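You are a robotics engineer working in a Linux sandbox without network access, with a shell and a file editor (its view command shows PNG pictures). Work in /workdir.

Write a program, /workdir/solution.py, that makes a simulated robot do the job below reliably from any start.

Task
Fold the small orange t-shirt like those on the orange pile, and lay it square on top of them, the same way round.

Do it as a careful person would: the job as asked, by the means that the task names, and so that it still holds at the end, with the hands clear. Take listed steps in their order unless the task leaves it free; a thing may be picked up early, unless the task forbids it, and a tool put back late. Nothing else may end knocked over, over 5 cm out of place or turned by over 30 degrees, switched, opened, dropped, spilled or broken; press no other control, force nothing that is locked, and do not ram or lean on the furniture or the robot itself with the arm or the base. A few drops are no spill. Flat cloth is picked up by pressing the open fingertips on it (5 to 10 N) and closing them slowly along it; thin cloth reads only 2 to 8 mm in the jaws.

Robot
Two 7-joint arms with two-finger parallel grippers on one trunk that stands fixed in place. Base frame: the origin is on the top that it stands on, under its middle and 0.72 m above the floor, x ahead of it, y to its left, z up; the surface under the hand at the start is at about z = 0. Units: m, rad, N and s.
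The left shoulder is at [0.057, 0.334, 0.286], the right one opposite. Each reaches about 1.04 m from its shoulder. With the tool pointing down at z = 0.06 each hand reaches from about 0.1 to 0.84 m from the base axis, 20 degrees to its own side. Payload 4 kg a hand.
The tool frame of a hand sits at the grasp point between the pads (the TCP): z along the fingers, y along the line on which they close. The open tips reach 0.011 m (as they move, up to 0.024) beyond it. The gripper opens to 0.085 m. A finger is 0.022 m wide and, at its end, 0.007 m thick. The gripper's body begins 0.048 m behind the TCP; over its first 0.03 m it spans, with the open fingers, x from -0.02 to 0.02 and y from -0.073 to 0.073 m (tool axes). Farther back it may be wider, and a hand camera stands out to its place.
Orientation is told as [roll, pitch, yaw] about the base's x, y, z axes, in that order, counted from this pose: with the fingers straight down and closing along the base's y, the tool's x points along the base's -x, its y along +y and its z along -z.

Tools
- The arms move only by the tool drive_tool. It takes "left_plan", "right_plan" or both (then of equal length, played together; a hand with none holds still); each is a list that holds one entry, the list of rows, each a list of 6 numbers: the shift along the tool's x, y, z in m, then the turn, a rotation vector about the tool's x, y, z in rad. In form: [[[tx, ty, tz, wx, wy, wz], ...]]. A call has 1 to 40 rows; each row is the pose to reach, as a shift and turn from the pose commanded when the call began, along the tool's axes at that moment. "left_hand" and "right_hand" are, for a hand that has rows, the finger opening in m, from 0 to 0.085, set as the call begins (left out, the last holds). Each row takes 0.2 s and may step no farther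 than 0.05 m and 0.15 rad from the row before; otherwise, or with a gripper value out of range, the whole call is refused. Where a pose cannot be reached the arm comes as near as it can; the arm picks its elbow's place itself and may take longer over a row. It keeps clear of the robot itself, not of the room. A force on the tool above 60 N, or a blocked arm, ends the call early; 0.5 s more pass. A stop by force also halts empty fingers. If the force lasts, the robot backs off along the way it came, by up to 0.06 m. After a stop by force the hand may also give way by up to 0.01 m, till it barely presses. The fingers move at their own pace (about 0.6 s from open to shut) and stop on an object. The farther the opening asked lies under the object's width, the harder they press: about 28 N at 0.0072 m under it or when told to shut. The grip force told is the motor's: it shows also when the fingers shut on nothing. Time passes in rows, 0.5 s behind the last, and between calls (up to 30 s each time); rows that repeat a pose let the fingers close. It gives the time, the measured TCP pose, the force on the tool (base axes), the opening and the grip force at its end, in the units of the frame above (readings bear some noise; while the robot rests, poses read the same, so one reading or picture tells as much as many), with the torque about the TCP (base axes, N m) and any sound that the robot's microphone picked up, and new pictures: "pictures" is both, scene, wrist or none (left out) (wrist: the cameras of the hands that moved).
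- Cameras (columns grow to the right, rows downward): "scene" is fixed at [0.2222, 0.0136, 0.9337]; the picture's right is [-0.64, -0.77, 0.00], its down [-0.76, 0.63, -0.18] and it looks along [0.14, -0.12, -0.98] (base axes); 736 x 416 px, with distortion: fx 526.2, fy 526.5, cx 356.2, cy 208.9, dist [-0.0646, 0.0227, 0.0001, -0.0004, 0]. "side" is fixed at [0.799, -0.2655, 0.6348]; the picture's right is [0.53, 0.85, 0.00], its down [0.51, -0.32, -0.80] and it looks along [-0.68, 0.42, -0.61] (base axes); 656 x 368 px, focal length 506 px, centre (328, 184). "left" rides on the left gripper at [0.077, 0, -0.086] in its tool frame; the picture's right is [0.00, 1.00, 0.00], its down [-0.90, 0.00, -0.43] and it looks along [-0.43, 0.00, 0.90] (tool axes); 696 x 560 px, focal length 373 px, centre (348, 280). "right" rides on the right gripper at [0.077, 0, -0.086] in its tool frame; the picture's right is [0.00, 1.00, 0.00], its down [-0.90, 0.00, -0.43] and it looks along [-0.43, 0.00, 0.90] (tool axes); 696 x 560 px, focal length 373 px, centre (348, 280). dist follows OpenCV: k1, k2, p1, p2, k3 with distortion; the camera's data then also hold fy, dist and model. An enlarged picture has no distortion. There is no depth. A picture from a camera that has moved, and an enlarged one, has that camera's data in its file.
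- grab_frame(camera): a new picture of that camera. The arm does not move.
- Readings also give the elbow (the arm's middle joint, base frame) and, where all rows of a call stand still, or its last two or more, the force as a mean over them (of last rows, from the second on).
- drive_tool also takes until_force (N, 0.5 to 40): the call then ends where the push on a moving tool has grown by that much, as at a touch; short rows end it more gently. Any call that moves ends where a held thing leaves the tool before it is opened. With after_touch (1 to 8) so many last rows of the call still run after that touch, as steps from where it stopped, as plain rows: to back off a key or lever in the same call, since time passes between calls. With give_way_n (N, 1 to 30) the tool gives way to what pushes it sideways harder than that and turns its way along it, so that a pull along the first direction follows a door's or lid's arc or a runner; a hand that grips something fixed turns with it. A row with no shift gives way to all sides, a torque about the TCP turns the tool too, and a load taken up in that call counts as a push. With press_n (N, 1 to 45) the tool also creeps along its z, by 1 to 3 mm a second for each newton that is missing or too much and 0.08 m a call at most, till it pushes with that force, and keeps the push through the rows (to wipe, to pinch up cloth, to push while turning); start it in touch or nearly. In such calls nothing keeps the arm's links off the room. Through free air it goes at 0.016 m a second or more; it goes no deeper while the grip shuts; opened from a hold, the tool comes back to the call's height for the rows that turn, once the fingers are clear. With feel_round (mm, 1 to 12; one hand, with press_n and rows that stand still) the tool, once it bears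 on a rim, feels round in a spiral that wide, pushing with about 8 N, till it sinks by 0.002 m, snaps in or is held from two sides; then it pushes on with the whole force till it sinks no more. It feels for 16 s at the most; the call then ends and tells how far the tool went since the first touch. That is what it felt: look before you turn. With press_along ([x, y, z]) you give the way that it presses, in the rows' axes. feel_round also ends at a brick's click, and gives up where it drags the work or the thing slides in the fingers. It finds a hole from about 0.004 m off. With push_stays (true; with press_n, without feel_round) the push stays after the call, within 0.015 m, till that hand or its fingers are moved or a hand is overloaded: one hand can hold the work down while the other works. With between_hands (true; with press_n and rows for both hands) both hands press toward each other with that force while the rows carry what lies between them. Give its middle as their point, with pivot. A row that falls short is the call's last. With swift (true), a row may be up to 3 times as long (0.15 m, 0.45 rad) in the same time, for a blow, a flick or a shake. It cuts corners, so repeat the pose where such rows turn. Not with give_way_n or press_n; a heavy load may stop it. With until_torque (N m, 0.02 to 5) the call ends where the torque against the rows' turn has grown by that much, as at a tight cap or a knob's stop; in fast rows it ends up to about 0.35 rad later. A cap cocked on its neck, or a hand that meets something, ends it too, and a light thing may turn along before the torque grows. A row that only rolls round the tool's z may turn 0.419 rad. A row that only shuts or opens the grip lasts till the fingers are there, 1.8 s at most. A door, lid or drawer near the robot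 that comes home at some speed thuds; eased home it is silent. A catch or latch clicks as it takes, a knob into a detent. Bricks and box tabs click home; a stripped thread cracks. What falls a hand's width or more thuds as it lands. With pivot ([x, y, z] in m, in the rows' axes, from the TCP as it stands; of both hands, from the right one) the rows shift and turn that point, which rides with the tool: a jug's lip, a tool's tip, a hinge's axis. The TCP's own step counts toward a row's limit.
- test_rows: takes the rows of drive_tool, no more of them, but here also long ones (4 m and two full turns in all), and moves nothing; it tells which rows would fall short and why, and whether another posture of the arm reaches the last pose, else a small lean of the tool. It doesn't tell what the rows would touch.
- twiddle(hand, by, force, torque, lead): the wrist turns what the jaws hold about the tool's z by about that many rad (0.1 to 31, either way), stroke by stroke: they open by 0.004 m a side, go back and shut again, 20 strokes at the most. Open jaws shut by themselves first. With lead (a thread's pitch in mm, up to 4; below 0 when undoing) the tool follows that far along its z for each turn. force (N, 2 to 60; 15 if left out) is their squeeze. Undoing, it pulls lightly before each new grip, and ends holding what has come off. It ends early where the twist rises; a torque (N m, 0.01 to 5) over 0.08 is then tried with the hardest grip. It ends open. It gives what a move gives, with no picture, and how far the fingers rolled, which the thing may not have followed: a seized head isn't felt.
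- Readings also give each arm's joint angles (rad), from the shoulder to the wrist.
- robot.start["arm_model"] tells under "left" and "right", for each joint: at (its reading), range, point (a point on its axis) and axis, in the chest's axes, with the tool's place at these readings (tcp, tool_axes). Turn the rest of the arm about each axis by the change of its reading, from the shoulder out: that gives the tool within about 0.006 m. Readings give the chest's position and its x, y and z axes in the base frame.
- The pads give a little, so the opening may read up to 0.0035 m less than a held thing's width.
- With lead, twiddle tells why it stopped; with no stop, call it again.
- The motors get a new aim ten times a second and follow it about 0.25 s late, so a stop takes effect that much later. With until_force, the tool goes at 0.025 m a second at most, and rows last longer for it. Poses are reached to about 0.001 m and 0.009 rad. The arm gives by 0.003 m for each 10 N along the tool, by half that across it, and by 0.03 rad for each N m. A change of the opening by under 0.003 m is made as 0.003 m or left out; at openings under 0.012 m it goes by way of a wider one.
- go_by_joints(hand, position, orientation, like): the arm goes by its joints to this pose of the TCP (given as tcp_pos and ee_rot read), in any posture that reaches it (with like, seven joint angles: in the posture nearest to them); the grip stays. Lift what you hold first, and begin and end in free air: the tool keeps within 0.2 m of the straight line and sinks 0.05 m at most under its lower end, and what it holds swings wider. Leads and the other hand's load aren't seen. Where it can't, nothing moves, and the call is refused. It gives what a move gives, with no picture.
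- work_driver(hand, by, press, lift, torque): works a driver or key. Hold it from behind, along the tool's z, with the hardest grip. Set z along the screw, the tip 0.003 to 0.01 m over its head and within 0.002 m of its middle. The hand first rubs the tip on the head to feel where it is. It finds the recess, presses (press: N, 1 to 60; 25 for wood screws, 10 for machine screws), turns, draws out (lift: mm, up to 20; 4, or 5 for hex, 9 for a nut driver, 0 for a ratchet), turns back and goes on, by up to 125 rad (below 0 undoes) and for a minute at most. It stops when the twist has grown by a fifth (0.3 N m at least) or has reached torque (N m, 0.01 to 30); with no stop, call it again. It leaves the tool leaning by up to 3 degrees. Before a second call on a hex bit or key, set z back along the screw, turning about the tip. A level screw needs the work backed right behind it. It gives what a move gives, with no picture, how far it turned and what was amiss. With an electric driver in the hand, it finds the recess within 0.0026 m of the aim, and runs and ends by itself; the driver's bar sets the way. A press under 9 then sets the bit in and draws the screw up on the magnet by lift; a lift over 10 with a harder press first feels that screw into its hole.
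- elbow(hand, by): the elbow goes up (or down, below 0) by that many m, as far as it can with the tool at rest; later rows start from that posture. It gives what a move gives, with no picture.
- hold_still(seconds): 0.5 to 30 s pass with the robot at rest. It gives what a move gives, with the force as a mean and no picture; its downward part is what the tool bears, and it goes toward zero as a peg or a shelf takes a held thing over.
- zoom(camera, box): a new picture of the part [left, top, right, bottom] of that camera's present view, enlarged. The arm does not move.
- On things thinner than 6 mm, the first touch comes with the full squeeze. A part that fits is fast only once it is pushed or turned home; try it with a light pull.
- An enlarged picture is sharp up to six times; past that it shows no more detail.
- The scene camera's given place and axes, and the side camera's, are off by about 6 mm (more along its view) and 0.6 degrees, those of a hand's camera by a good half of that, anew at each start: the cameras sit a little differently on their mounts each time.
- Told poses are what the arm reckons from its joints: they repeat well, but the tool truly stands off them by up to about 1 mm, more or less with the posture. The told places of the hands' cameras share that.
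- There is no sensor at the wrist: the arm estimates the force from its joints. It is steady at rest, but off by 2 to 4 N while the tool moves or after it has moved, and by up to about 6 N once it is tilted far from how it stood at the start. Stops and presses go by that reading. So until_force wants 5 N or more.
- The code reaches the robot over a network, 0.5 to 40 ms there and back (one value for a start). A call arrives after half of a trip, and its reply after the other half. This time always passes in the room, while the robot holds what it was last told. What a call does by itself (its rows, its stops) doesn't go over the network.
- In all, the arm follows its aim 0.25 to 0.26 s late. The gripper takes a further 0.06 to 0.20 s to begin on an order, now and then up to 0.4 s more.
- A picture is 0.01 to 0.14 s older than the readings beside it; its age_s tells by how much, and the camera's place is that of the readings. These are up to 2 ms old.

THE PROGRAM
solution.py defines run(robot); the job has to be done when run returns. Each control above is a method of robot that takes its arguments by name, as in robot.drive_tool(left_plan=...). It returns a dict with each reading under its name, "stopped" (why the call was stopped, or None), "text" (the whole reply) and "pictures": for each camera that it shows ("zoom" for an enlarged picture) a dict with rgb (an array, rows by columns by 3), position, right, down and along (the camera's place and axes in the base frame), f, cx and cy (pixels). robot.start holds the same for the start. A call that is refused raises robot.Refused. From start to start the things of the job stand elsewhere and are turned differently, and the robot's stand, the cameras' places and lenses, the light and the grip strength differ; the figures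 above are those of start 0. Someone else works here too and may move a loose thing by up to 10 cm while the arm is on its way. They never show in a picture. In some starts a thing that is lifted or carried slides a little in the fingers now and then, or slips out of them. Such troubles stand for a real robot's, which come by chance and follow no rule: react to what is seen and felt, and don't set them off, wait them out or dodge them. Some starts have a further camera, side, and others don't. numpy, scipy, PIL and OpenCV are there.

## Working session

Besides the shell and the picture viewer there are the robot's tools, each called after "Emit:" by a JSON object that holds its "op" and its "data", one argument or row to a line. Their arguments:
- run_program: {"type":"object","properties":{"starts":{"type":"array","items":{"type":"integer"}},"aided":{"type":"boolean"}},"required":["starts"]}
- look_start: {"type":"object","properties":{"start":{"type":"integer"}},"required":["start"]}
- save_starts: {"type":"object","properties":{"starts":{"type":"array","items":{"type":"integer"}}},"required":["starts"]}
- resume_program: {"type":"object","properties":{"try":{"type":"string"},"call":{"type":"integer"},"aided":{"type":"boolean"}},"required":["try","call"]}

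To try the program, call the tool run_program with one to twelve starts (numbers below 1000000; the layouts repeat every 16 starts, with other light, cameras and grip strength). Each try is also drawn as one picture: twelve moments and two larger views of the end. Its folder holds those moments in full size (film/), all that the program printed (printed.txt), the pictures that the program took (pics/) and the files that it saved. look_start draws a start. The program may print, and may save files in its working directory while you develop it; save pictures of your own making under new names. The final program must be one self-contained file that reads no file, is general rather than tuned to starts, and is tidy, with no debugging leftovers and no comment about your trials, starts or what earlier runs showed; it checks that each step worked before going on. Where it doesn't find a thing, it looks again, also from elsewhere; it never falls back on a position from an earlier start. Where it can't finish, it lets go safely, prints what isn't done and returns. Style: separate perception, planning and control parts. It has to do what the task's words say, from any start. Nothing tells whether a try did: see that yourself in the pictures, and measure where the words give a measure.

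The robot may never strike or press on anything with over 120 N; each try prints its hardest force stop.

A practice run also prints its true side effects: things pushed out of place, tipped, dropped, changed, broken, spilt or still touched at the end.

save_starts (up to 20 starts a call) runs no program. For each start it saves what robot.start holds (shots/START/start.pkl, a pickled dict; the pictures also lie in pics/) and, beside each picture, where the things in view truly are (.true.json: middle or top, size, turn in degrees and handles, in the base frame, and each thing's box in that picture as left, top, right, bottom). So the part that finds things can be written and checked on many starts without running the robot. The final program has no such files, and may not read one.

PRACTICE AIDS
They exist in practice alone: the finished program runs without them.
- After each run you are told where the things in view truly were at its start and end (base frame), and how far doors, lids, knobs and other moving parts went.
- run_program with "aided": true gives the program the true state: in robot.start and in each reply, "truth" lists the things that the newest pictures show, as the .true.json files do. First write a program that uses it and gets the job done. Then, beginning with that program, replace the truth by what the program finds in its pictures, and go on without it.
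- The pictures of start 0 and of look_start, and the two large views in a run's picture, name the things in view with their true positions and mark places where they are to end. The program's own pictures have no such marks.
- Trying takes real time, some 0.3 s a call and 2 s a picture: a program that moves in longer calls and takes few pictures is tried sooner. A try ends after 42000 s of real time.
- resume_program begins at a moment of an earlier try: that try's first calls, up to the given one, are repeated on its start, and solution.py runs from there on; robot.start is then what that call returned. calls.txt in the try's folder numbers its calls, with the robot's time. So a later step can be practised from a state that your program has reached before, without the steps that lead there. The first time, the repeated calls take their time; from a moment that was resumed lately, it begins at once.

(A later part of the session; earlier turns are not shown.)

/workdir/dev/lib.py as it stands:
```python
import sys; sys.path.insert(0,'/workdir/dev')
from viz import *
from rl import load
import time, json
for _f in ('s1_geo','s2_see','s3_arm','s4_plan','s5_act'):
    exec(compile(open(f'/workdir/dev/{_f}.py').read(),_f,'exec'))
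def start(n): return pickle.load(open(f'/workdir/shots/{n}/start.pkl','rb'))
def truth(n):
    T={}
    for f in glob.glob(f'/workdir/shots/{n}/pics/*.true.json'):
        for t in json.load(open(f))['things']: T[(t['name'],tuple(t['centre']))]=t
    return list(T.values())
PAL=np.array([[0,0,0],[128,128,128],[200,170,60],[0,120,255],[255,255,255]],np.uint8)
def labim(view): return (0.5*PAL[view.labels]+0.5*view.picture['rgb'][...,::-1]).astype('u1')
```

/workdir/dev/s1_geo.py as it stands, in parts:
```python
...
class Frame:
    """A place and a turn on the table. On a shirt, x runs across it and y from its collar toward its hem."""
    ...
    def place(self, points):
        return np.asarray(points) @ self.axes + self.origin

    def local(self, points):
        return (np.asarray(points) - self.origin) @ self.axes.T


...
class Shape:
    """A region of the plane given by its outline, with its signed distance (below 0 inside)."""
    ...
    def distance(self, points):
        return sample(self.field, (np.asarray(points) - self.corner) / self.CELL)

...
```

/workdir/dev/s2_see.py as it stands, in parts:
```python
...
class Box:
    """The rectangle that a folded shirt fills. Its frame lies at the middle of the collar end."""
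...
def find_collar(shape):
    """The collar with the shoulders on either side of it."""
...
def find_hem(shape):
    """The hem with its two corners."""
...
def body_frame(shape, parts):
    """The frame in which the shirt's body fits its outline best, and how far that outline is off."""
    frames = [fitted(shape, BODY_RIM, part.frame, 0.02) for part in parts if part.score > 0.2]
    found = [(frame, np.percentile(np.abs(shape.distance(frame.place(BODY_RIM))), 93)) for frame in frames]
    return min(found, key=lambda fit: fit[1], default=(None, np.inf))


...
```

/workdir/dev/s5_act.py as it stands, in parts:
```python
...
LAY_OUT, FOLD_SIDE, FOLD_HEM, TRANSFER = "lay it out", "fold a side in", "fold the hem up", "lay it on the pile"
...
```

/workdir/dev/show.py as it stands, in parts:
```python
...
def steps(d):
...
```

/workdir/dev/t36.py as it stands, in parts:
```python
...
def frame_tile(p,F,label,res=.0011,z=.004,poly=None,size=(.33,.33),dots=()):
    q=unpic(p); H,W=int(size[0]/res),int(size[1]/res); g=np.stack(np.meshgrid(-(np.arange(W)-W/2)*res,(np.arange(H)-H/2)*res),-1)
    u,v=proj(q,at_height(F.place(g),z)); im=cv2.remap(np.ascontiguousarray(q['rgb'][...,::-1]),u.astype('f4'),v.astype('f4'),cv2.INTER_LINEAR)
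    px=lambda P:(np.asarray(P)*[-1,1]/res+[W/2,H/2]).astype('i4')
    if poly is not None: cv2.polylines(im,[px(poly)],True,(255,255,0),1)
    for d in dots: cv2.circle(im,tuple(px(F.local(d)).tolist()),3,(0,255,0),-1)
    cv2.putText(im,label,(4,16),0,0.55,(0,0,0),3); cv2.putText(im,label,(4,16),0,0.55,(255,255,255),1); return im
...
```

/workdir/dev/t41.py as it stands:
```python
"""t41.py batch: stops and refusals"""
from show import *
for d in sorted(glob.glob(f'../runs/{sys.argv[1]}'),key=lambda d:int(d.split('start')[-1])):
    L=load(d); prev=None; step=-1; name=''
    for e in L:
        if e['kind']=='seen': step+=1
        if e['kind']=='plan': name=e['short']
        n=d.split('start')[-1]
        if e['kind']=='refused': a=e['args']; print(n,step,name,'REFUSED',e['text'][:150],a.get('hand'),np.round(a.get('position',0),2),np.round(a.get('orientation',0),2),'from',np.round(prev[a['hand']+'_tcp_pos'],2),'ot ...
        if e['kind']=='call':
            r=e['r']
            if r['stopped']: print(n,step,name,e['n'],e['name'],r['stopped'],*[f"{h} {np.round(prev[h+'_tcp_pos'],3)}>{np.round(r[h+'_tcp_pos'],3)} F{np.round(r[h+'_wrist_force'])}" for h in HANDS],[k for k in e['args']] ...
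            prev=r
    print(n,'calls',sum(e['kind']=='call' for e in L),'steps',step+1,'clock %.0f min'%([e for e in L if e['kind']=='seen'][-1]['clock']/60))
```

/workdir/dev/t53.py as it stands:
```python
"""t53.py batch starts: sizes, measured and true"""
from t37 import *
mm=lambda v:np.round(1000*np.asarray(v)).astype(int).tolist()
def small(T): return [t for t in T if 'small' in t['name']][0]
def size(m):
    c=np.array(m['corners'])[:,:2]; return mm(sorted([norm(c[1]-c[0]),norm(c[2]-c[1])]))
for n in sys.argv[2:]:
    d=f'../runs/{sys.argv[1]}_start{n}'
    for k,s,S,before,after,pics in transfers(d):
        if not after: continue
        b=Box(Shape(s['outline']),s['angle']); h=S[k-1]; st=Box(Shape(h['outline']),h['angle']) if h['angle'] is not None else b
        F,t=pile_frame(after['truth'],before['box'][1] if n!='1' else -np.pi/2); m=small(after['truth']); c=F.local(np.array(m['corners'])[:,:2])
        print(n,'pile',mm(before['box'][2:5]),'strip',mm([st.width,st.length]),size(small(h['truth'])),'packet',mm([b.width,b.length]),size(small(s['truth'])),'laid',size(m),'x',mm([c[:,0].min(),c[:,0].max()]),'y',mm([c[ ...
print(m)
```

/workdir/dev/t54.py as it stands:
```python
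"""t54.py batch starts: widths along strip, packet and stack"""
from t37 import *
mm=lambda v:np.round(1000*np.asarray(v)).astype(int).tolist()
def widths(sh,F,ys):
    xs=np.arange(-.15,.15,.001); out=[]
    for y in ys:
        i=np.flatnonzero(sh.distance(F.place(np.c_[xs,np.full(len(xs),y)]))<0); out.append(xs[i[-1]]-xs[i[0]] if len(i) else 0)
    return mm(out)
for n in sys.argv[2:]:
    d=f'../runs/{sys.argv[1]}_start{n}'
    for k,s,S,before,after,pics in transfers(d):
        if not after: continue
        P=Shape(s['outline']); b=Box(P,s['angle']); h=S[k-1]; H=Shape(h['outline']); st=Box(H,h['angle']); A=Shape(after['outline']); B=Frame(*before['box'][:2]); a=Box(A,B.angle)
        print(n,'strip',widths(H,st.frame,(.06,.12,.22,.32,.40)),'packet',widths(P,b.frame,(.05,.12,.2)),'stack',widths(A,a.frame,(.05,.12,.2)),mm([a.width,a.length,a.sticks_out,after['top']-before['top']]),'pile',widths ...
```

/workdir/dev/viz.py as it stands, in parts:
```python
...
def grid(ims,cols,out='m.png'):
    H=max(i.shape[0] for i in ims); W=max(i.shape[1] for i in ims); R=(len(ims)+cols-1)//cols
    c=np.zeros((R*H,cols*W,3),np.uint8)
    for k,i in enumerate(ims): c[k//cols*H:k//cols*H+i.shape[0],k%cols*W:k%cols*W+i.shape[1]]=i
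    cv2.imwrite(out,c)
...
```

View /workdir/m.png

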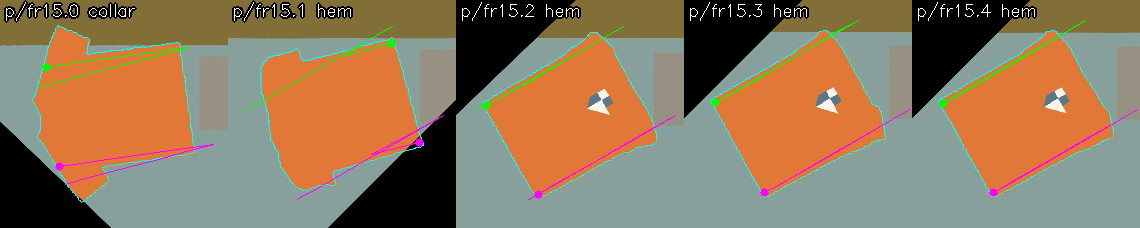

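Emit:
{"op": "run_program", "data": {
  "starts": [47,37,34,38,40,41,46,32,44,33,43,36],
  "aided": true
}}

```text
start 47: the program ran to its end; ended at 620 s after 182 calls; force stops 0; side effects: none; picture: runs/014_start47/film.png
truly, at the start (base frame, m): small orange t-shirt middle [0.189, 0.106, 0.026], its own corners (two of the hem, then the upper outer ends) [[0.17, 0.11, 0.001], [0.212, 0.057, 0.001], [0.238, 0.025, 0.005], [0.114, 0.171, 0.001]], the middle of its top edge [0.204, -0.008, 0.001], 24% lying open; folded orange t-shirt middle [0.304, 0.544, 0.031], turned 92.0 degrees; folded orange t-shirt middle [0.294, 0.539, 0.01], turned 89.0 degrees; grey returns basket middle [0.285, -0.25, 0.025], turned 90.0 degrees
truly, at the end (base frame, m): small orange t-shirt middle [0.235, 0.163, 0.008], its own corners (two of the hem, then the upper outer ends) [[0.303, 0.174, 0.002], [0.389, 0.358, 0.002], [0.434, 0.047, 0.012], [-0.029, 0.149, 0.014]], the middle of its top edge [0.178, 0.004, 0.002], 68% lying open; folded orange t-shirt middle [0.304, 0.544, 0.031], turned 92.0 degrees; folded orange t-shirt middle [0.294, 0.539, 0.01], turned 89.0 degrees; clothes brush middle [0.115, 0.55, 0.015], turned 96.0 degrees
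tip | tip | ends | collar | S | S | H | T | ! arms did not get through | tip | tip | ends | tip | tip | ends

start 37: the program ran to its end; ended at 660 s after 212 calls; force stops 0; side effects: none; picture: runs/014_start37/film.png
truly, at the start (base frame, m): small orange t-shirt middle [0.078, -0.176, 0.026], its own corners (two of the hem, then the upper outer ends) [[0.096, -0.173, 0.001], [0.039, -0.139, 0.001], [0.002, -0.118, 0.005], [0.171, -0.209, 0.001]], the middle of its top edge [0.022, -0.075, 0.001], 24% lying open; clothes brush middle [0.449, -0.4, 0.015], turned -39.0 degrees; folded orange t-shirt middle [0.221, -0.466, 0.031], turned -47.0 degrees; folded orange t-shirt middle [0.227, -0.458, 0.01], turned -50.0 degrees
truly, at the end (base frame, m): small orange t-shirt middle [0.413, -0.231, 0.007], its own corners (two of the hem, then the upper outer ends) [[0.142, -0.238, 0.003], [0.326, 0.024, 0.002], [0.574, -0.158, 0.001], [0.384, -0.425, 0.001]], the middle of its top edge [0.568, -0.35, 0.002], 92% lying open; folded orange t-shirt middle [0.221, -0.466, 0.031], turned -47.0 degrees; folded orange t-shirt middle [0.227, -0.458, 0.01], turned -50.0 degrees; clothes brush middle [0.45, -0.399, 0.015], turned -40.0 degrees
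found no way | hem | hem | S | ! right arm found no way | S | ! right arm found no way | S | ! left arm found no way | S | ! left arm found no way | S | ! left arm found no way | S | ! left arm found no way | S | ! left arm found no way | S | ! left arm found no way | S | ! left arm found no way | S | ! right arm found no way | S | ! left arm found no way | S | ! left arm found no way | S | ! left arm found no way | S | ! right arm found no way | S | ! left arm found no way | S | ! right arm found no way | S | ! left arm found no way | S | ! left arm found no way | S | ! right arm found no way

start 34: the program ran to its end; ended at 955 s after 327 calls; force stops 0; side effects: none; picture: runs/014_start34/film.png
truly, at the start (base frame, m): small orange t-shirt middle [0.257, 0.065, 0.026], its own corners (two of the hem, then the upper outer ends) [[0.238, 0.066, 0.001], [0.288, 0.022, 0.001], [0.32, -0.006, 0.005], [0.171, 0.115, 0.001]], the middle of its top edge [0.293, -0.044, 0.001], 24% lying open; folded orange t-shirt middle [0.425, 0.42, 0.031], turned 93.0 degrees; folded orange t-shirt middle [0.415, 0.414, 0.01], turned 90.0 degrees; clothes brush middle [0.215, 0.5, 0.015], turned 96.0 degrees; grey returns basket middle [0.385, -0.3, 0.025], turned 90.0 degrees
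truly, at the end (base frame, m): small orange t-shirt middle [0.111, -0.108, 0.019], its own corners (two of the hem, then the upper outer ends) [[0.28, -0.042, 0.012], [0.174, -0.003, 0.004], [0.106, -0.077, 0.001], [0.199, -0.139, 0.002]], the middle of its top edge [0.101, -0.197, 0.005], 34% lying open; folded orange t-shirt middle [0.425, 0.42, 0.031], turned 93.0 degrees; folded orange t-shirt middle [0.415, 0.414, 0.01], turned 90.0 degrees; clothes brush middle [0.215, 0.5, 0.015], turned 96.0 degrees
tip | tip | ends | collar | S | S | H | ! pile was not found | tip | tip | ends | collar | ! shirt has been moved | collar | S | S | H | ! pinch caught too little cloth | H | ! pile was not found | T | p -14 and 15, o 33, s 6, turned 1 | off

start 38: the program ran to its end; ended at 417 s after 123 calls; force stops 0; side effects: none; picture: runs/014_start38/film.png
truly, at the start (base frame, m): small orange t-shirt middle [0.286, 0.016, 0.026], its own corners (two of the hem, then the upper outer ends) [[0.267, 0.02, 0.001], [0.309, -0.032, 0.001], [0.336, -0.065, 0.005], [0.21, 0.08, 0.001]], the middle of its top edge [0.302, -0.098, 0.001], 24% lying open; folded orange t-shirt middle [0.425, 0.356, 0.031], turned 100.0 degrees; folded orange t-shirt middle [0.414, 0.344, 0.01], turned 97.0 degrees; grey returns basket middle [0.385, -0.35, 0.025], turned 90.0 degrees; clothes brush middle [0.215, 0.45, 0.015], turned 96.0 degrees
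truly, at the end (base frame, m): small orange t-shirt middle [0.451, 0.361, 0.057], its own corners (two of the hem, then the upper outer ends) [[0.388, 0.332, 0.044], [0.384, 0.41, 0.046], [0.406, 0.336, 0.048], [0.4, 0.376, 0.056]], the middle of its top edge [0.32, 0.325, 0.043], 32% lying open; clothes brush middle [0.215, 0.45, 0.015], turned 96.0 degrees; folded orange t-shirt middle [0.414, 0.344, 0.01], turned 97.0 degrees
tip | tip | ends | tip | ends | collar | S | S | H | T | p 7 and 9, o 20, s 5, turned 1 | DONE

start 40: the program ran to its end; ended at 473 s after 130 calls; force stops 0; side effects: none; picture: runs/014_start40/film.png
truly, at the start (base frame, m): small orange t-shirt middle [0.41, 0.103, 0.026], its own corners (two of the hem, then the upper outer ends) [[0.392, 0.105, 0.001], [0.438, 0.057, 0.001], [0.467, 0.027, 0.005], [0.329, 0.16, 0.001]], the middle of its top edge [0.436, -0.009, 0.001], 24% lying open; folded orange t-shirt middle [0.459, 0.359, 0.031], turned 82.0 degrees; folded orange t-shirt middle [0.449, 0.363, 0.01], turned 80.0 degrees; clothes brush middle [0.265, 0.5, 0.015], turned 96.0 degrees; grey returns basket middle [0.435, -0.3, 0.025], turned 90.0 degrees
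truly, at the end (base frame, m): small orange t-shirt middle [0.493, 0.356, 0.056], its own corners (two of the hem, then the upper outer ends) [[0.445, 0.326, 0.045], [0.449, 0.411, 0.048], [0.448, 0.382, 0.043], [0.463, 0.353, 0.048]], the middle of its top edge [0.357, 0.384, 0.043], 32% lying open; clothes brush middle [0.265, 0.5, 0.015], turned 96.0 degrees; folded orange t-shirt middle [0.459, 0.359, 0.031], turned 82.0 degrees; folded orange t-shirt middle [0.449, 0.363, 0.01], turned 80.0 degrees
tip | tip | ends | tip | ends | collar | S | S | H | T | p -2 and 10, o 23, s 7, turned 1 | DONE

start 41: the program ran to its end; ended at 475 s after 138 calls; force stops 0; side effects: none; picture: runs/014_start41/film.png
truly, at the start (base frame, m): small orange t-shirt middle [0.299, 0.028, 0.026], its own corners (two of the hem, then the upper outer ends) [[0.282, 0.034, 0.001], [0.317, -0.023, 0.001], [0.339, -0.058, 0.005], [0.232, 0.101, 0.001]], the middle of its top edge [0.302, -0.087, 0.001], 24% lying open; grey returns basket middle [0.335, -0.4, 0.025], turned 90.0 degrees; folded orange t-shirt middle [0.378, 0.429, 0.031], turned 82.0 degrees; folded orange t-shirt middle [0.369, 0.433, 0.01], turned 79.0 degrees
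truly, at the end (base frame, m): small orange t-shirt middle [0.407, 0.426, 0.055], its own corners (two of the hem, then the upper outer ends) [[0.366, 0.393, 0.051], [0.375, 0.481, 0.045], [0.369, 0.494, 0.047], [0.347, 0.403, 0.043]], the middle of its top edge [0.264, 0.457, 0.04], 29% lying open; folded orange t-shirt middle [0.378, 0.429, 0.031], turned 82.0 degrees; folded orange t-shirt middle [0.369, 0.433, 0.01], turned 79.0 degrees; clothes brush middle [0.165, 0.4, 0.015], turned 96.0 degrees
tip | tip | ends | collar | collar | hem | S | S | H | T | p -3 and 1, o 18, s 4, turned 1 | DONE

start 46: the program ran to its end; ended at 810 s after 235 calls; force stops 0; side effects: none; picture: runs/014_start46/film.png
truly, at the start (base frame, m): small orange t-shirt middle [0.302, 0.05, 0.026], its own corners (two of the hem, then the upper outer ends) [[0.283, 0.05, 0.001], [0.334, 0.007, 0.001], [0.366, -0.02, 0.005], [0.215, 0.098, 0.001]], the middle of its top edge [0.34, -0.059, 0.001], 24% lying open; folded orange t-shirt middle [0.406, 0.399, 0.031], turned 101.0 degrees; folded orange t-shirt middle [0.395, 0.387, 0.01], turned 98.0 degrees; grey returns basket middle [0.385, -0.35, 0.025], turned 90.0 degrees; clothes brush middle [0.215, 0.45, 0.015], turned 96.0 degrees
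truly, at the end (base frame, m): small orange t-shirt middle [0.11, -0.105, 0.018], its own corners (two of the hem, then the upper outer ends) [[0.29, -0.043, 0.019], [0.162, 0.021, 0.004], [0.061, -0.108, 0.001], [0.201, -0.11, 0.002]], the middle of its top edge [0.098, -0.185, 0.009], 33% lying open; grey returns basket middle [0.385, -0.35, 0.025], turned 90.0 degrees
tip | tip | ends | tip | ends | collar | S | S | H | tip | tip | ends | collar | S | S | H | T | p 6 and 4, o 28, s 5, turned 2 | off

start 32: the program ran to its end; ended at 408 s after 121 calls; force stops 0; side effects: none; picture: runs/014_start32/film.png
truly, at the start (base frame, m): small orange t-shirt middle [0.353, -0.044, 0.026], its own corners (two of the hem, then the upper outer ends) [[0.336, -0.036, 0.001], [0.362, -0.097, 0.001], [0.38, -0.135, 0.005], [0.297, 0.038, 0.001]], the middle of its top edge [0.338, -0.158, 0.001], 24% lying open; folded orange t-shirt middle [0.465, 0.335, 0.031], turned 102.0 degrees; folded orange t-shirt middle [0.454, 0.323, 0.01], turned 99.0 degrees; grey returns basket middle [0.435, -0.4, 0.025], turned 90.0 degrees; clothes brush middle [0.265, 0.4, 0.015], turned 96.0 degrees
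truly, at the end (base frame, m): small orange t-shirt middle [0.488, 0.341, 0.056], its own corners (two of the hem, then the upper outer ends) [[0.445, 0.275, 0.048], [0.392, 0.37, 0.047], [0.438, 0.365, 0.052], [0.492, 0.305, 0.059]], the middle of its top edge [0.363, 0.321, 0.043], 31% lying open; clothes brush middle [0.265, 0.4, 0.015], turned 96.0 degrees; folded orange t-shirt middle [0.465, 0.335, 0.031], turned 102.0 degrees; folded orange t-shirt middle [0.454, 0.323, 0.01], turned 99.0 degrees
tip | tip | ends | collar | collar | hem | S | S | H | T | p -6 and 11, o 18, s 10, turned 1 | DONE

start 44: the program ran to its end; ended at 477 s after 130 calls; force stops 0; side effects: none; picture: runs/014_start44/film.png
truly, at the start (base frame, m): small orange t-shirt middle [0.315, 0.042, 0.026], its own corners (two of the hem, then the upper outer ends) [[0.298, 0.05, 0.001], [0.327, -0.011, 0.001], [0.345, -0.049, 0.005], [0.256, 0.121, 0.001]], the middle of its top edge [0.305, -0.073, 0.001], 24% lying open; folded orange t-shirt middle [0.462, 0.391, 0.031], turned 108.0 degrees; grey returns basket middle [0.435, -0.4, 0.025], turned 90.0 degrees; folded orange t-shirt middle [0.453, 0.381, 0.01], turned 105.0 degrees; clothes brush middle [0.265, 0.4, 0.015], turned 96.0 degrees
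truly, at the end (base frame, m): small orange t-shirt middle [0.488, 0.397, 0.056], its own corners (two of the hem, then the upper outer ends) [[0.442, 0.341, 0.048], [0.392, 0.43, 0.046], [0.463, 0.367, 0.059], [0.431, 0.397, 0.063]], the middle of its top edge [0.372, 0.359, 0.043], 31% lying open; folded orange t-shirt middle [0.462, 0.391, 0.031], turned 108.0 degrees; clothes brush middle [0.265, 0.4, 0.015], turned 96.0 degrees; folded orange t-shirt middle [0.453, 0.381, 0.01], turned 105.0 degrees
tip | tip | ends | tip | ends | collar | S | S | H | T | p 3 and 19, o 17, s 6, turned 2 | DONE

start 33: the program ran to its end; ended at 487 s after 146 calls; force stops 0; side effects: none; picture: runs/014_start33/film.png
truly, at the start (base frame, m): small orange t-shirt middle [0.411, -0.03, 0.026], its own corners (two of the hem, then the upper outer ends) [[0.393, -0.022, 0.001], [0.424, -0.082, 0.001], [0.443, -0.119, 0.005], [0.35, 0.049, 0.001]], the middle of its top edge [0.403, -0.144, 0.001], 24% lying open; folded orange t-shirt middle [0.457, 0.317, 0.031], turned 91.0 degrees; folded orange t-shirt middle [0.447, 0.313, 0.01], turned 88.0 degrees; clothes brush middle [0.265, 0.4, 0.015], turned 96.0 degrees; grey returns basket middle [0.435, -0.4, 0.025], turned 90.0 degrees
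truly, at the end (base frame, m): small orange t-shirt middle [0.172, -0.117, 0.014], its own corners (two of the hem, then the upper outer ends) [[0.344, -0.023, 0.002], [0.202, -0.068, 0.001], [0.009, -0.229, 0.029], [0.3, -0.029, 0.028]], the middle of its top edge [0.059, -0.114, 0.011], 38% lying open; clothes brush middle [0.265, 0.4, 0.015], turned 96.0 degrees; folded orange t-shirt middle [0.457, 0.317, 0.031], turned 91.0 degrees; folded orange t-shirt middle [0.447, 0.313, 0.01], turned 88.0 degrees
tip | tip | ends | ! arms did not get through | ! right arm found no way | ! right arm found no way | ! right arm found no way | ! right arm found no way | tip | ends | tip | tip | ends | tip | tip

start 43: the program ran to its end; ended at 726 s after 216 calls; force stops 0; side effects: none; picture: runs/014_start43/film.png
truly, at the start (base frame, m): small orange t-shirt middle [0.356, 0.048, 0.026], its own corners (two of the hem, then the upper outer ends) [[0.34, 0.058, 0.001], [0.362, -0.005, 0.001], [0.377, -0.045, 0.005], [0.305, 0.133, 0.001]], the middle of its top edge [0.334, -0.065, 0.001], 24% lying open; folded orange t-shirt middle [0.465, 0.289, 0.031], turned 73.0 degrees; grey returns basket middle [0.435, -0.4, 0.025], turned 90.0 degrees; folded orange t-shirt middle [0.455, 0.288, 0.01], turned 71.0 degrees; clothes brush middle [0.265, 0.4, 0.015], turned 96.0 degrees
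truly, at the end (base frame, m): small orange t-shirt middle [0.204, 0.046, 0.011], its own corners (two of the hem, then the upper outer ends) [[0.334, -0.176, 0.002], [0.289, 0.06, 0.028], [0.022, 0.17, 0.014], [0.407, 0.016, 0.004]], the middle of its top edge [0.165, 0.073, 0.002], 46% lying open; grey returns basket middle [0.435, -0.4, 0.025], turned 90.0 degrees
tip | tip | ends | ! left arm found no way | ends | ! left arm found no way | ends | ! left arm found no way | ends | ! left arm found no way | ends | ! left arm found no way | ends | ! left arm found no way | ends | tip | ends | collar | S | S | H | tip | tip | ends | tip

start 36: the program ran to its end; ended at 513 s after 136 calls; force stops 0; side effects: none; picture: runs/014_start36/film.png
truly, at the start (base frame, m): small orange t-shirt middle [0.374, 0.043, 0.026], its own corners (two of the hem, then the upper outer ends) [[0.358, 0.053, 0.001], [0.38, -0.01, 0.001], [0.395, -0.049, 0.005], [0.323, 0.128, 0.001]], the middle of its top edge [0.353, -0.07, 0.001], 24% lying open; folded orange t-shirt middle [0.46, 0.425, 0.031], turned 81.0 degrees; folded orange t-shirt middle [0.45, 0.428, 0.01], turned 78.0 degrees; grey returns basket middle [0.435, -0.4, 0.025], turned 90.0 degrees; clothes brush middle [0.265, 0.4, 0.015], turned 96.0 degrees
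truly, at the end (base frame, m): small orange t-shirt middle [0.504, 0.433, 0.059], its own corners (two of the hem, then the upper outer ends) [[0.464, 0.422, 0.044], [0.484, 0.479, 0.047], [0.453, 0.468, 0.042], [0.449, 0.391, 0.043]], the middle of its top edge [0.361, 0.461, 0.043], 28% lying open; grey returns basket middle [0.435, -0.4, 0.025], turned 90.0 degrees; folded orange t-shirt middle [0.46, 0.425, 0.031], turned 81.0 degrees; folded orange t-shirt middle [0.45, 0.428, 0.01], turned 78.0 degrees; clothes brush middle [0.265, 0.4, 0.015], turned 96.0 degrees
tip | tip | ends | tip | ends | collar | hem | S | S | H | T | p -11 and 3, o 21, s 8, turned 3 | DONE
```

```bash
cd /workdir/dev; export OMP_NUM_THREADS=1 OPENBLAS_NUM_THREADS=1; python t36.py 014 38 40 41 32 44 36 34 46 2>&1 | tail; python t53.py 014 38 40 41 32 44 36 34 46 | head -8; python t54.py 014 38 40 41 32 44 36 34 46
```

```text
38 pile [180, 222, 4] strip [188, 434] [166, 410] packet [198, 228] [178, 199] laid [183, 209] x [-113, 93] y [-86, 134] hem [[9, -27], [-69, -22]] neck [7, -96]
40 pile [180, 221, 3] strip [183, 438] [166, 414] packet [195, 232] [174, 204] laid [168, 217] x [-99, 94] y [-98, 128] hem [[35, -9], [-50, -17]] neck [-11, -104]
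41 pile [181, 224, 3] strip [158, 428] [142, 416] packet [163, 231] [143, 213] laid [161, 229] x [-81, 87] y [-114, 130] hem [[37, -7], [-51, -10]] neck [-12, -117]
32 pile [177, 222, 4] strip [173, 431] [170, 421] packet [186, 223] [183, 206] laid [174, 202] x [-108, 89] y [-89, 119] hem [[55, -32], [-49, -64]] neck [-8, -103]
44 pile [182, 225, 3] strip [183, 428] [162, 408] packet [192, 218] [178, 192] laid [191, 199] x [-92, 101] y [-88, 121] hem [[41, -34], [-59, -55]] neck [3, -95]
36 pile [177, 224, 4] strip [163, 438] [164, 419] packet [167, 231] [165, 211] laid [159, 234] x [-109, 72] y [-102, 139] hem [[2, 4], [-57, 15]] neck [-20, -103]
34 pile [184, 223, 3] strip [193, 237] [186, 209] packet [189, 231] [186, 209] laid [171, 213] x [-101, 92] y [-91, 136] hem [[55, 4], [-52, -7]] neck [-22, -96]
46 pile [182, 221, 3] strip [188, 435] [155, 415] packet [193, 231] [184, 204] laid [179, 221] x [-94, 110] y [-107, 131] hem [[36, -10], [-77, -10]] neck [15, -112]
38 strip [202, 196, 191, 176, 167] packet [201, 200, 194] stack [202, 198, 191] [195, 246, 5, 31] pile [180, 181, 173] shift [7, -11]
40 strip [193, 192, 184, 175, 166] packet [193, 196, 191] stack [193, 199, 186] [192, 242, 7, 35] pile [182, 183, 176] shift [-2, -10]
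41 strip [158, 159, 158, 160, 157] packet [163, 162, 165] stack [185, 187, 180] [183, 250, 4, 22] pile [183, 183, 176] shift [-3, -19]
32 strip [169, 171, 174, 178, 172] packet [185, 187, 185] stack [116, 187, 176] [179, 227, 10, 42] pile [182, 178, 169] shift [-6, -9]
44 strip [195, 193, 185, 172, 161] packet [193, 192, 200] stack [191, 192, 196] [193, 234, 6, 34] pile [182, 184, 179] shift [3, -1]
36 strip [162, 164, 164, 165, 160] packet [168, 168, 147] stack [183, 175, 158] [171, 239, 8, 42] pile [182, 178, 170] shift [-11, -17]
34 strip [194, 192, 197, 0, 0] packet [193, 188, 157] stack [194, 195, 189] [192, 247, 6, 38] pile [184, 185, 178] shift [-14, -5]
46 strip [191, 189, 191, 184, 165] packet [196, 193, 193] stack [204, 203, 192] [199, 257, 5, 29] pile [182, 183, 174] shift [6, -16]
```

View /workdir/m.png

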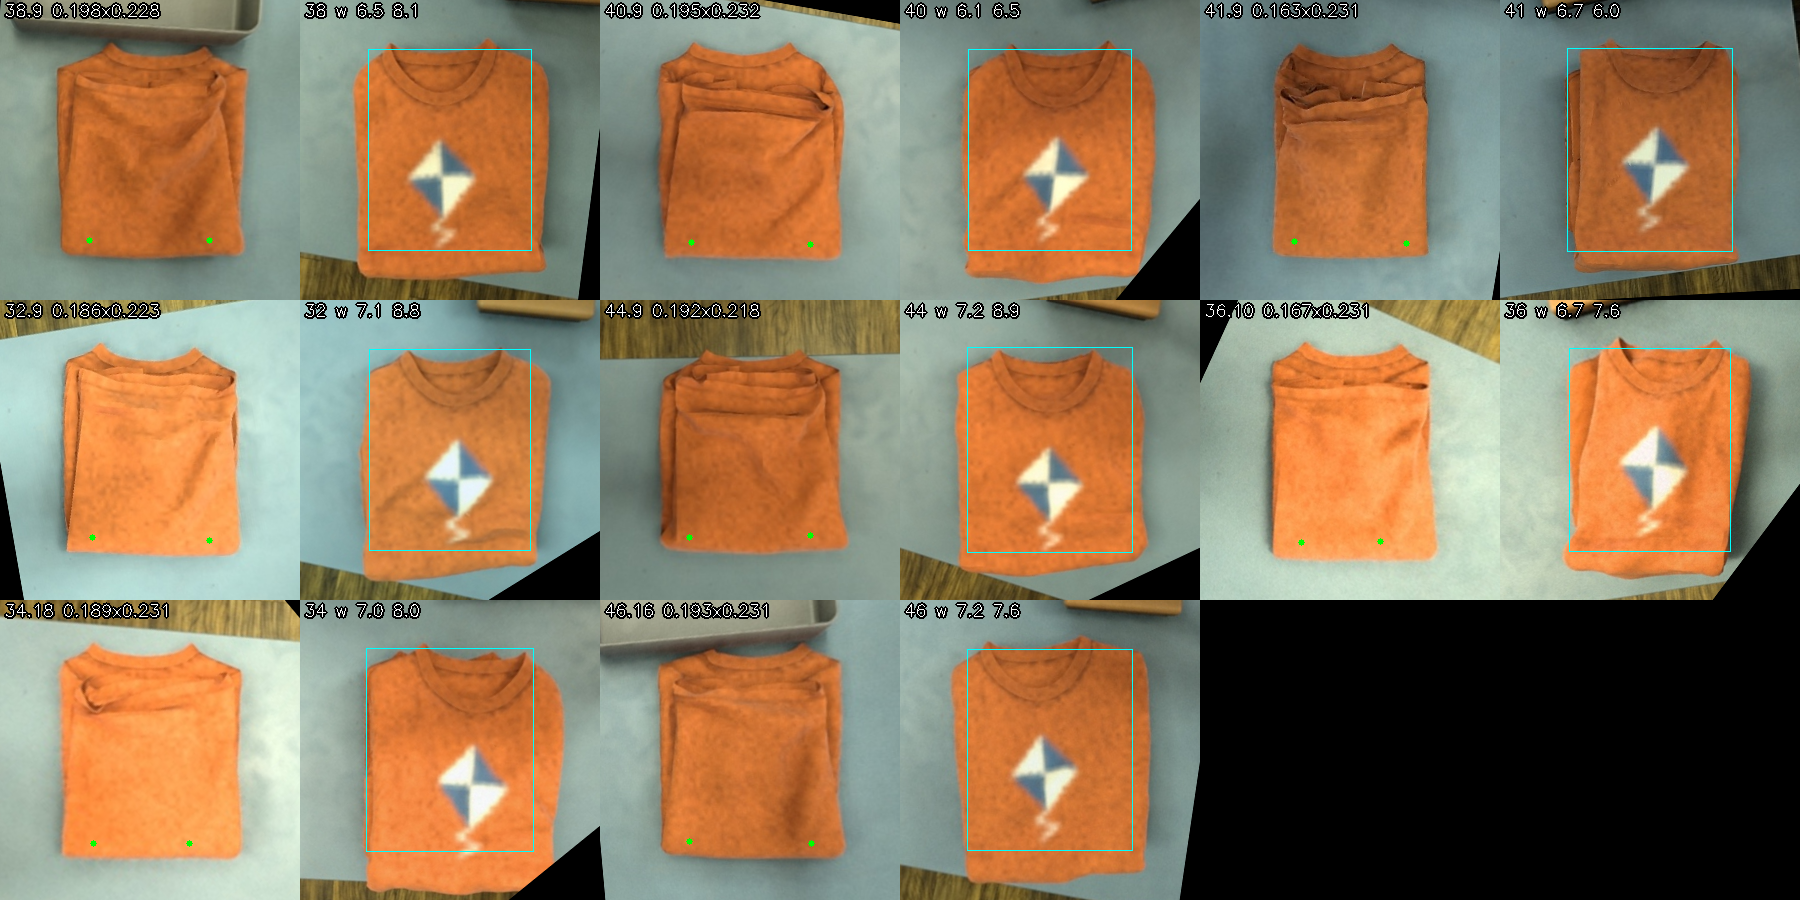

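```bash
cd /workdir/dev; export OMP_NUM_THREADS=1 OPENBLAS_NUM_THREADS=1; cat > t55.py <<'EOF'
"""t55.py batch starts: side folds, commanded and achieved"""
from t36 import *
mm=lambda v:np.round(1000*np.asarray(v)).astype(int).tolist()
ims=[]
def edge(sh,F,side,y):
    xs=np.arange(0,.3,.001); i=np.flatnonzero(sh.distance(F.place(np.c_[side*xs,np.full(len(xs),y)]))<0); return xs[i[-1]] if len(i) else 0
for n in sys.argv[2:]:
    S,L=steps(f'../runs/{sys.argv[1]}_start{n.rstrip("+")}')
    for k in range(len(S)-2):
        if [s.get('name') for s in S[k:k+2]]==[FOLD_SIDE]*2 and S[k]['angle'] is None and S[k+2]['angle'] is not None and S[k+2].get('name')!=FOLD_SIDE:
            sh=[Shape(s['outline']) for s in S[k:k+3]]; F,m=body_frame(sh[0],(find_collar(sh[0]),find_hem(sh[0]))); txt=f'{n}.{k} {[s["short"] for s in S[:k]][-1]} mis {m*1000:.0f}'
            for j in (0,1):
                R=sorted((F.local(r[:,:2]) for r in S[k+j]['routes'].values()),key=lambda r:r[0,1]); side=np.sign(R[0][0,0])
                txt+=f" | pinch {mm(np.abs([r[0,0] for r in R]))} y{mm(R[0][0,1])} land {mm([side*r[-1,0] for r in R])} got {mm([edge(sh[j+1],F,side,y) for y in (.07,.15,.4)])} other {mm([edge(sh[j+1],F,-side,y)-edge(sh[j],F,-side,y) for y in (.07,.4)])}"
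            print(txt)
            if n.endswith('+'): ims+=[frame_tile(s['pics'][-1],Frame(F.place([0,.21]),F.angle),f'{n}{k+j}',res=.0019,size=(.5,.56),dots=[r[i,:2] for r in s['routes'].values() for i in (0,-1)] if j<2 else []) for j,s in enumerate(S[k:k+3])]
if ims: grid(ims,6,'/workdir/m.png')
EOF
python t55.py 014 38+ 40 44 34 46 43 47 41+ 36+ 32+; python t55.py 013 0 1 2 3 6 7 10 11 13
```

```text
38+.6 collar mis 5 | pinch [238, 148] y106 land [-22, 39] got [100, 96, 85] other [-11, -12] | pinch [181, 134] y83 land [-1, 36] got [104, 97, 84] other [-3, -2]
40.6 collar mis 6 | pinch [198, 148] y94 land [6, 39] got [90, 97, 94] other [0, -4] | pinch [190, 145] y141 land [13, 13] got [100, 93, 75] other [4, -4]
44.6 collar mis 10 | pinch [234, 137] y103 land [-20, 50] got [105, 100, 85] other [-13, -14] | pinch [222, 137] y124 land [-27, 38] got [94, 97, 86] other [-4, -8]
34.4 collar mis 10 | pinch [190, 158] y79 land [5, 27] got [96, 94, 93] other [-5, -23] | pinch [199, 127] y104 land [-10, 22] got [88, 91, 74] other [4, -6]
0.11 collar mis 6 | pinch [236, 150] y94 land [-27, 61] got [97, 97, 105] other [-12, 0] | pinch [234, 142] y105 land [-33, 48] got [96, 90, 88] other [6, -2]
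1.4 collar mis 6 | pinch [238, 151] y115 land [-30, 58] got [88, 91, 100] other [-15, -9] | pinch [227, 141] y115 land [-23, 50] got [97, 96, 95] other [4, -8]
2.4 collar mis 5 | pinch [224, 150] y115 land [-21, 61] got [98, 97, 97] other [2, -4] | pinch [220, 140] y95 land [-28, 53] got [89, 92, 98] other [5, -6]
3.5 collar mis 15 | pinch [189, 148] y109 land [-4, 63] got [84, 97, 108] other [-1, -6] | pinch [188, 138] y79 land [4, 36] got [82, 82, 79] other [-1, -14]
6.6 hem mis 4 | pinch [195, 151] y88 land [-6, 60] got [79, 83, 98] other [-6, -15] | pinch [192, 135] y141 land [1, 55] got [98, 93, 94] other [-1, -15]
7.12 collar mis 8 | pinch [201, 148] y92 land [-10, 63] got [84, 91, 105] other [-4, -21] | pinch [181, 124] y87 land [8, 53] got [82, 84, 83] other [5, -11]
10.4 collar mis 6 | pinch [206, 148] y148 land [-12, 63] got [97, 96, 102] other [-12, -14] | pinch [223, 132] y110 land [-28, 56] got [78, 81, 85] other [2, -7]
11.10 hem mis 6 | pinch [195, 149] y121 land [-3, 65] got [90, 93, 107] other [-24, -13] | pinch [205, 136] y101 land [-5, 50] got [91, 93, 97] other [2, -12]
13.6 collar mis 8 | pinch [200, 142] y91 land [-7, 71] got [87, 92, 106] other [-11, -8] | pinch [187, 141] y102 land [-7, 44] got [78, 84, 88] other [7, -6]Traceback (most recent call last):
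  File "/workdir/dev/t55.py", line 11, in <module>
    sh=[Shape(s['outline']) for s in S[k:k+3]]; F,m=body_frame(sh[0],(find_collar(sh[0]),find_hem(sh[0]))); txt=f'{n}.{k} {[s["short"] for s in S[:k]][-1]} mis {m*1000:.0f}'
                                                                                                                            ~^^^^^^^^^
KeyError: 'short'
```

```bash
cd /workdir/dev; export OMP_NUM_THREADS=1 OPENBLAS_NUM_THREADS=1; sed -i 's/s\["short"\] for s in S\[:k\]/s.get("short") for s in S[:k]/' t55.py; python t55.py 014 34 46 43 47 41+ 36+ 32+ 40+ | tail -9
```

```text
34.13 collar mis 9 | pinch [210, 152] y96 land [-10, 33] got [105, 102, 98] other [-43, -8] | pinch [216, 139] y108 land [-27, 13] got [84, 85, 83] other [2, -10]
46.6 collar mis 9 | pinch [232, 146] y97 land [-19, 41] got [96, 94, 89] other [5, 2] | pinch [211, 151] y123 land [-10, 20] got [99, 100, 91] other [2, 2]
46.13 collar mis 5 | pinch [236, 150] y101 land [-21, 37] got [93, 92, 80] other [6, -1] | pinch [217, 137] y103 land [-4, 38] got [98, 95, 86] other [0, -1]
43.12 collar mis 3 | pinch [231, 151] y105 land [-23, 32] got [96, 89, 85] other [5, -8] | pinch [237, 137] y117 land [-25, 36] got [106, 104, 90] other [0, 0]
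47.4 collar mis 8 | pinch [197, 143] y96 land [-4, 42] got [84, 87, 86] other [-6, -9] | pinch [202, 142] y106 land [5, 23] got [110, 98, 85] other [-1, -9]
41+.6 hem mis 5 | pinch [176, 147] y95 land [20, 44] got [90, 92, 93] other [-8, -12] | pinch [171, 133] y105 land [16, 30] got [82, 80, 82] other [-14, -17]
36+.7 hem mis 5 | pinch [197, 152] y95 land [-1, 35] got [90, 92, 96] other [-22, -15] | pinch [172, 137] y121 land [13, 17] got [71, 70, 77] other [2, -11]
32+.6 hem mis 10 | pinch [203, 149] y146 land [-5, 38] got [86, 87, 84] other [0, -8] | pinch [197, 143] y153 land [9, 32] got [92, 88, 92] other [-6, -6]
40+.6 collar mis 6 | pinch [198, 148] y94 land [6, 39] got [90, 97, 94] other [0, -4] | pinch [190, 145] y141 land [13, 13] got [100, 93, 75] other [4, -4]
```

View /workdir/m.png

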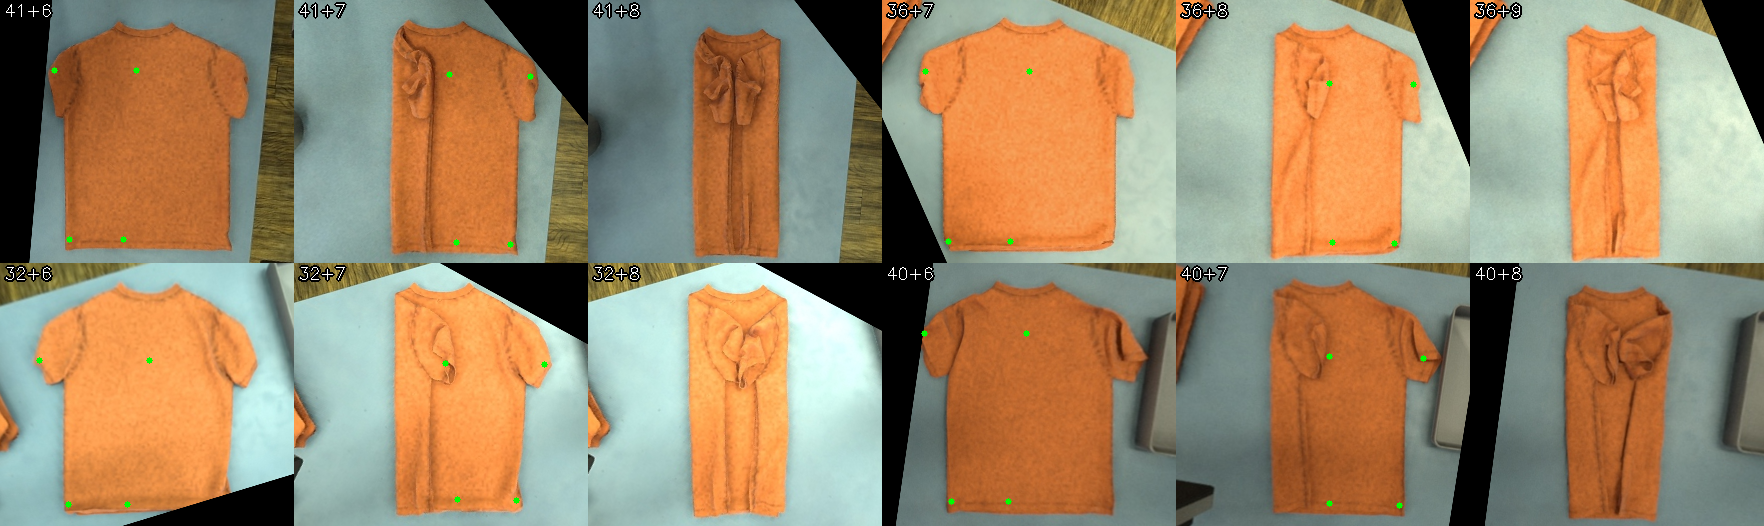

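```bash
cd /workdir/dev; export OMP_NUM_THREADS=1 OPENBLAS_NUM_THREADS=1; python t41.py '014*' 2>&1 | grep -v " calls " | sed 's/REFUSED it found no way there; nothing moved/R/' | awk '!s[$0]++' | cut -c1-200 | awk '{c[$1]++; if (c[$1]<=9) print}'; python t41.py '014*' | grep " calls " | tr '\n' ';'; python - <<'EOF'
from show import *
for n,k in ((46,9),(43,15),(34,7)):
    S,L=steps(f'../runs/014_start{n}')
    for s in S[k-1:k+2]:
        if s['angle'] is not None:
            b=Box(Shape(s['outline']),s['angle']); print(n,s.get('short'),'%.3f %.3f %.2f %.3f'%(b.width,b.length,b.filled,b.sticks_out),s['print_at'],b.frame.origin.round(2))
S,L=steps('../runs/014_start34')
for e in L:
    if e['kind']=='pile': print(e['n'],'%.3f'%e['top'],e['print_at'].round(2),e['box'] and np.round(e['box'][2:],3).tolist(),end=' | ')
    if e['kind']=='setback': print(e['n'],e['text'])
EOF
```

```text
33 2 ends R right [ 0.35 -0.46  0.3 ] [ 0.    0.   -0.42] from [0.29 0.01 0.17] other [ 0.03 -0.24  0.17] dq [-2.4 -0.1 -1.2  0.   0.2  0.3 -0.1]
33 2 ends R right [ 0.05 -0.26  0.34] [-0.04 -0.04 -0.78] from [ 0.15 -0.14  0.35] other [0.35 0.46 0.3 ] dq [ 0.  -0.4 -0.1  0.2 -0.1  0.2 -0.1]
33 2 ends R right [ 0.05 -0.26  0.34] [-0.04 -0.04 -0.78] from [ 0.35 -0.46  0.3 ] other [0.35 0.46 0.3 ] dq [ 0.7 -0.6 -0.9  0.2 -0.1  0.4 -0.4]
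33 2 ends R right [ 0.05 -0.26  0.34] [-0.04 -0.04 -0.78] from [ 0.15 -0.14  0.35] other [0.35 0.46 0.3 ] dq [ 0.6 -0.3  0.1  0.2  0.   0.2 -0.5]
33 2 ends R right [ 0.05 -0.26  0.34] [-0.04 -0.04 -0.78] from [ 0.35 -0.46  0.3 ] other [0.35 0.46 0.3 ] dq [ 1.3 -0.6 -0.7  0.2 -0.   0.4 -0.8]
33 2 ends R right [ 0.05 -0.26  0.34] [-0.06  0.    0.  ] from [ 0.16 -0.14  0.35] other [0.35 0.46 0.3 ] dq [ 0.1 -0.4 -0.1  0.2 -0.1  0.3  0.6]
33 2 ends R right [ 0.05 -0.26  0.34] [-0.06  0.    0.  ] from [ 0.35 -0.46  0.3 ] other [0.35 0.46 0.3 ] dq [ 0.8 -0.6 -0.8  0.2 -0.1  0.4  0.3]
37 2 ends 42 drive_tool stopped in row 1 (left hand): the held thing left the tool; the commanded pose is now the measured one left [0.04  0.209 0.029]>[0.041 0.21  0.03 ] F[-1. -0.  6.] right [ 0.362
37 4 collar R left [ 0.04 -0.24  0.17] [ 0.   -0.36 -0.27] from [0.35 0.46 0.3 ] other [ 0.32 -0.32  0.17] dq [ 1.7  0.7 -0.5 -0.5  0.5 -0.1  2.1]
37 7 fold a side in R right [ 0.39 -0.45  0.17] [0.   0.   2.52] from [ 0.35 -0.46  0.3 ] other [ 0.16 -0.24  0.17] dq [-0.5  0.3 -0.7  0.2  0.1 -0.4 -0.4]
37 8 fold a side in R right [ 0.39 -0.45  0.17] [0.   0.   2.52] from [ 0.35 -0.46  0.3 ] other [ 0.16 -0.24  0.17] dq [-0.8  0.3 -1.   0.2  0.3 -0.4 -0.6]
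37 9 fold a side in R left [ 0.16 -0.24  0.17] [0.   0.   2.52] from [ 0.36 -0.14  0.47] other [ 0.39 -0.45  0.17] dq [ 0.5  0.3  0.2  0.4 -0.1 -0.4 -0.5]
37 9 fold a side in R left [ 0.16 -0.24  0.17] [0.   0.   2.52] from [0.35 0.45 0.3 ] other [ 0.39 -0.45  0.17] dq [ 1.4  0.7 -0.3 -0.6 -0.1 -0.1 -0.7]
37 10 fold a side in R left [ 0.16 -0.24  0.17] [0.   0.   2.52] from [ 0.35 -0.15  0.47] other [ 0.35 -0.46  0.3 ] dq [ 0.2  0.3 -0.3  0.5  0.1 -0.5 -0.6]
37 10 fold a side in R left [ 0.16 -0.24  0.17] [0.   0.   2.52] from [0.35 0.45 0.3 ] other [ 0.35 -0.46  0.3 ] dq [ 1.1  0.7 -0.8 -0.6  0.1 -0.1 -0.9]
37 11 fold a side in R left [ 0.16 -0.24  0.17] [0.   0.   2.52] from [ 0.35 -0.15  0.47] other [ 0.35 -0.46  0.3 ] dq [ 0.5  0.3  0.3  0.5 -0.3 -0.4 -0.3]
43 2 ends R left [0.41 0.07 0.17] [0.   0.   2.78] from [0.35 0.45 0.3 ] other [0.01 0.22 0.17] dq [ 1.   0.5 -0.2 -0.1  0.3 -0.3 -0.5]
43 2 ends R right [ 0.35 -0.45  0.3 ] [ 0.    0.   -1.56] from [0.01 0.22 0.17] other [0.35 0.45 0.3 ] dq [-1.4 -0.8  1.2  0.6 -0.7 -0.   1.4]
43 3 ends R left [0.41 0.06 0.17] [0.   0.   2.78] from [0.35 0.46 0.3 ] other [0.01 0.22 0.17] dq [ 0.8  0.6 -0.6 -0.1  0.5 -0.2 -0.8]
43 4 ends R left [0.41 0.06 0.17] [0.   0.   2.78] from [0.35 0.46 0.3 ] other [0.01 0.22 0.17] dq [ 1.4  0.4  0.4 -0.1 -0.  -0.3 -0.2]
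43 5 ends R right [0.01 0.22 0.17] [ 0.    0.   -0.35] from [ 0.35 -0.45  0.3 ] other [0.35 0.46 0.3 ] dq [ 1.1  0.8 -1.5 -0.6  0.7  0.  -1.4]
43 5 ends R left [0.41 0.07 0.17] [ 0.    0.   -0.35] from [0.35 0.46 0.3 ] other [0.01 0.22 0.17] dq [ 0.7  0.7 -0.8 -0.1  0.7 -0.1  2.2]
43 6 ends R left [0.41 0.06 0.17] [ 0.    0.   -0.36] from [0.35 0.46 0.3 ] other [0.01 0.22 0.17] dq [ 0.9  0.5 -0.4 -0.1  0.4 -0.2  2.5]
43 7 ends R left [0.41 0.07 0.17] [0.   0.   2.79] from [0.35 0.46 0.3 ] other [0.01 0.21 0.17] dq [ 1.   0.5 -0.2 -0.1  0.3 -0.3 -0.5]
46 17 off R left [0.35 0.46 0.3 ] [ 0.    0.   -1.42] from [-0.   -0.18  0.17] other [ 0.35 -0.45  0.3 ] dq [-1.3 -0.7  1.1  0.4 -0.5  0.1  1.3]
47 3 collar R right [ 0.35 -0.45  0.3 ] [ 0.    0.   -0.94] from [0.33 0.31 0.17] other [0.06 0.22 0.17] dq [-0.9 -1.   1.   1.2 -0.4 -0.2  0.5]
32 calls 121 steps 10 clock 76 min;33 calls 138 steps 11 clock 150 min;34 calls 327 steps 21 clock 186 min;36 calls 136 steps 11 clock 99 min;37 calls 172 steps 26 clock 88 min;38 calls 123 steps 10 clock 86 min;40 calls 130 steps 10 clock 87 min;41 calls 138 steps 10 clock 83 min;43 calls 202 steps 20 clock 152 min;44 calls 130 steps 10 clock 83 min;46 calls 234 steps 19 clock 185 min;47 calls 181 steps 15 clock 137 min;46 fold the hem up 0.193 0.438 1.00 0.006 None [ 0.32 -0.25]
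46 tip 0.205 0.237 1.00 0.007 None [ 0.3  -0.26]
43 fold the hem up 0.189 0.431 1.00 0.009 None [ 0.28 -0.27]
43 tip 0.200 0.225 1.00 0.006 None [ 0.28 -0.28]
34 fold the hem up 0.181 0.444 1.00 0.008 None [0.34 0.29]
34 None 0.191 0.218 1.00 0.006 None [0.34 0.3 ]
34 tip 0.188 0.183 0.83 0.032 None [0.34 0.3 ]
5 0.044 [0.47 0.42] [0.178, 0.224, 0.004] | 139 the pile was not found
181 the shirt has been moved
231 the pinch caught too little cloth
295 the pile was not found
303 0.046 [0.47 0.42] [0.184, 0.223, 0.003] | 316 0.084 [0.47 0.43] [0.192, 0.247, 0.006] | 
```

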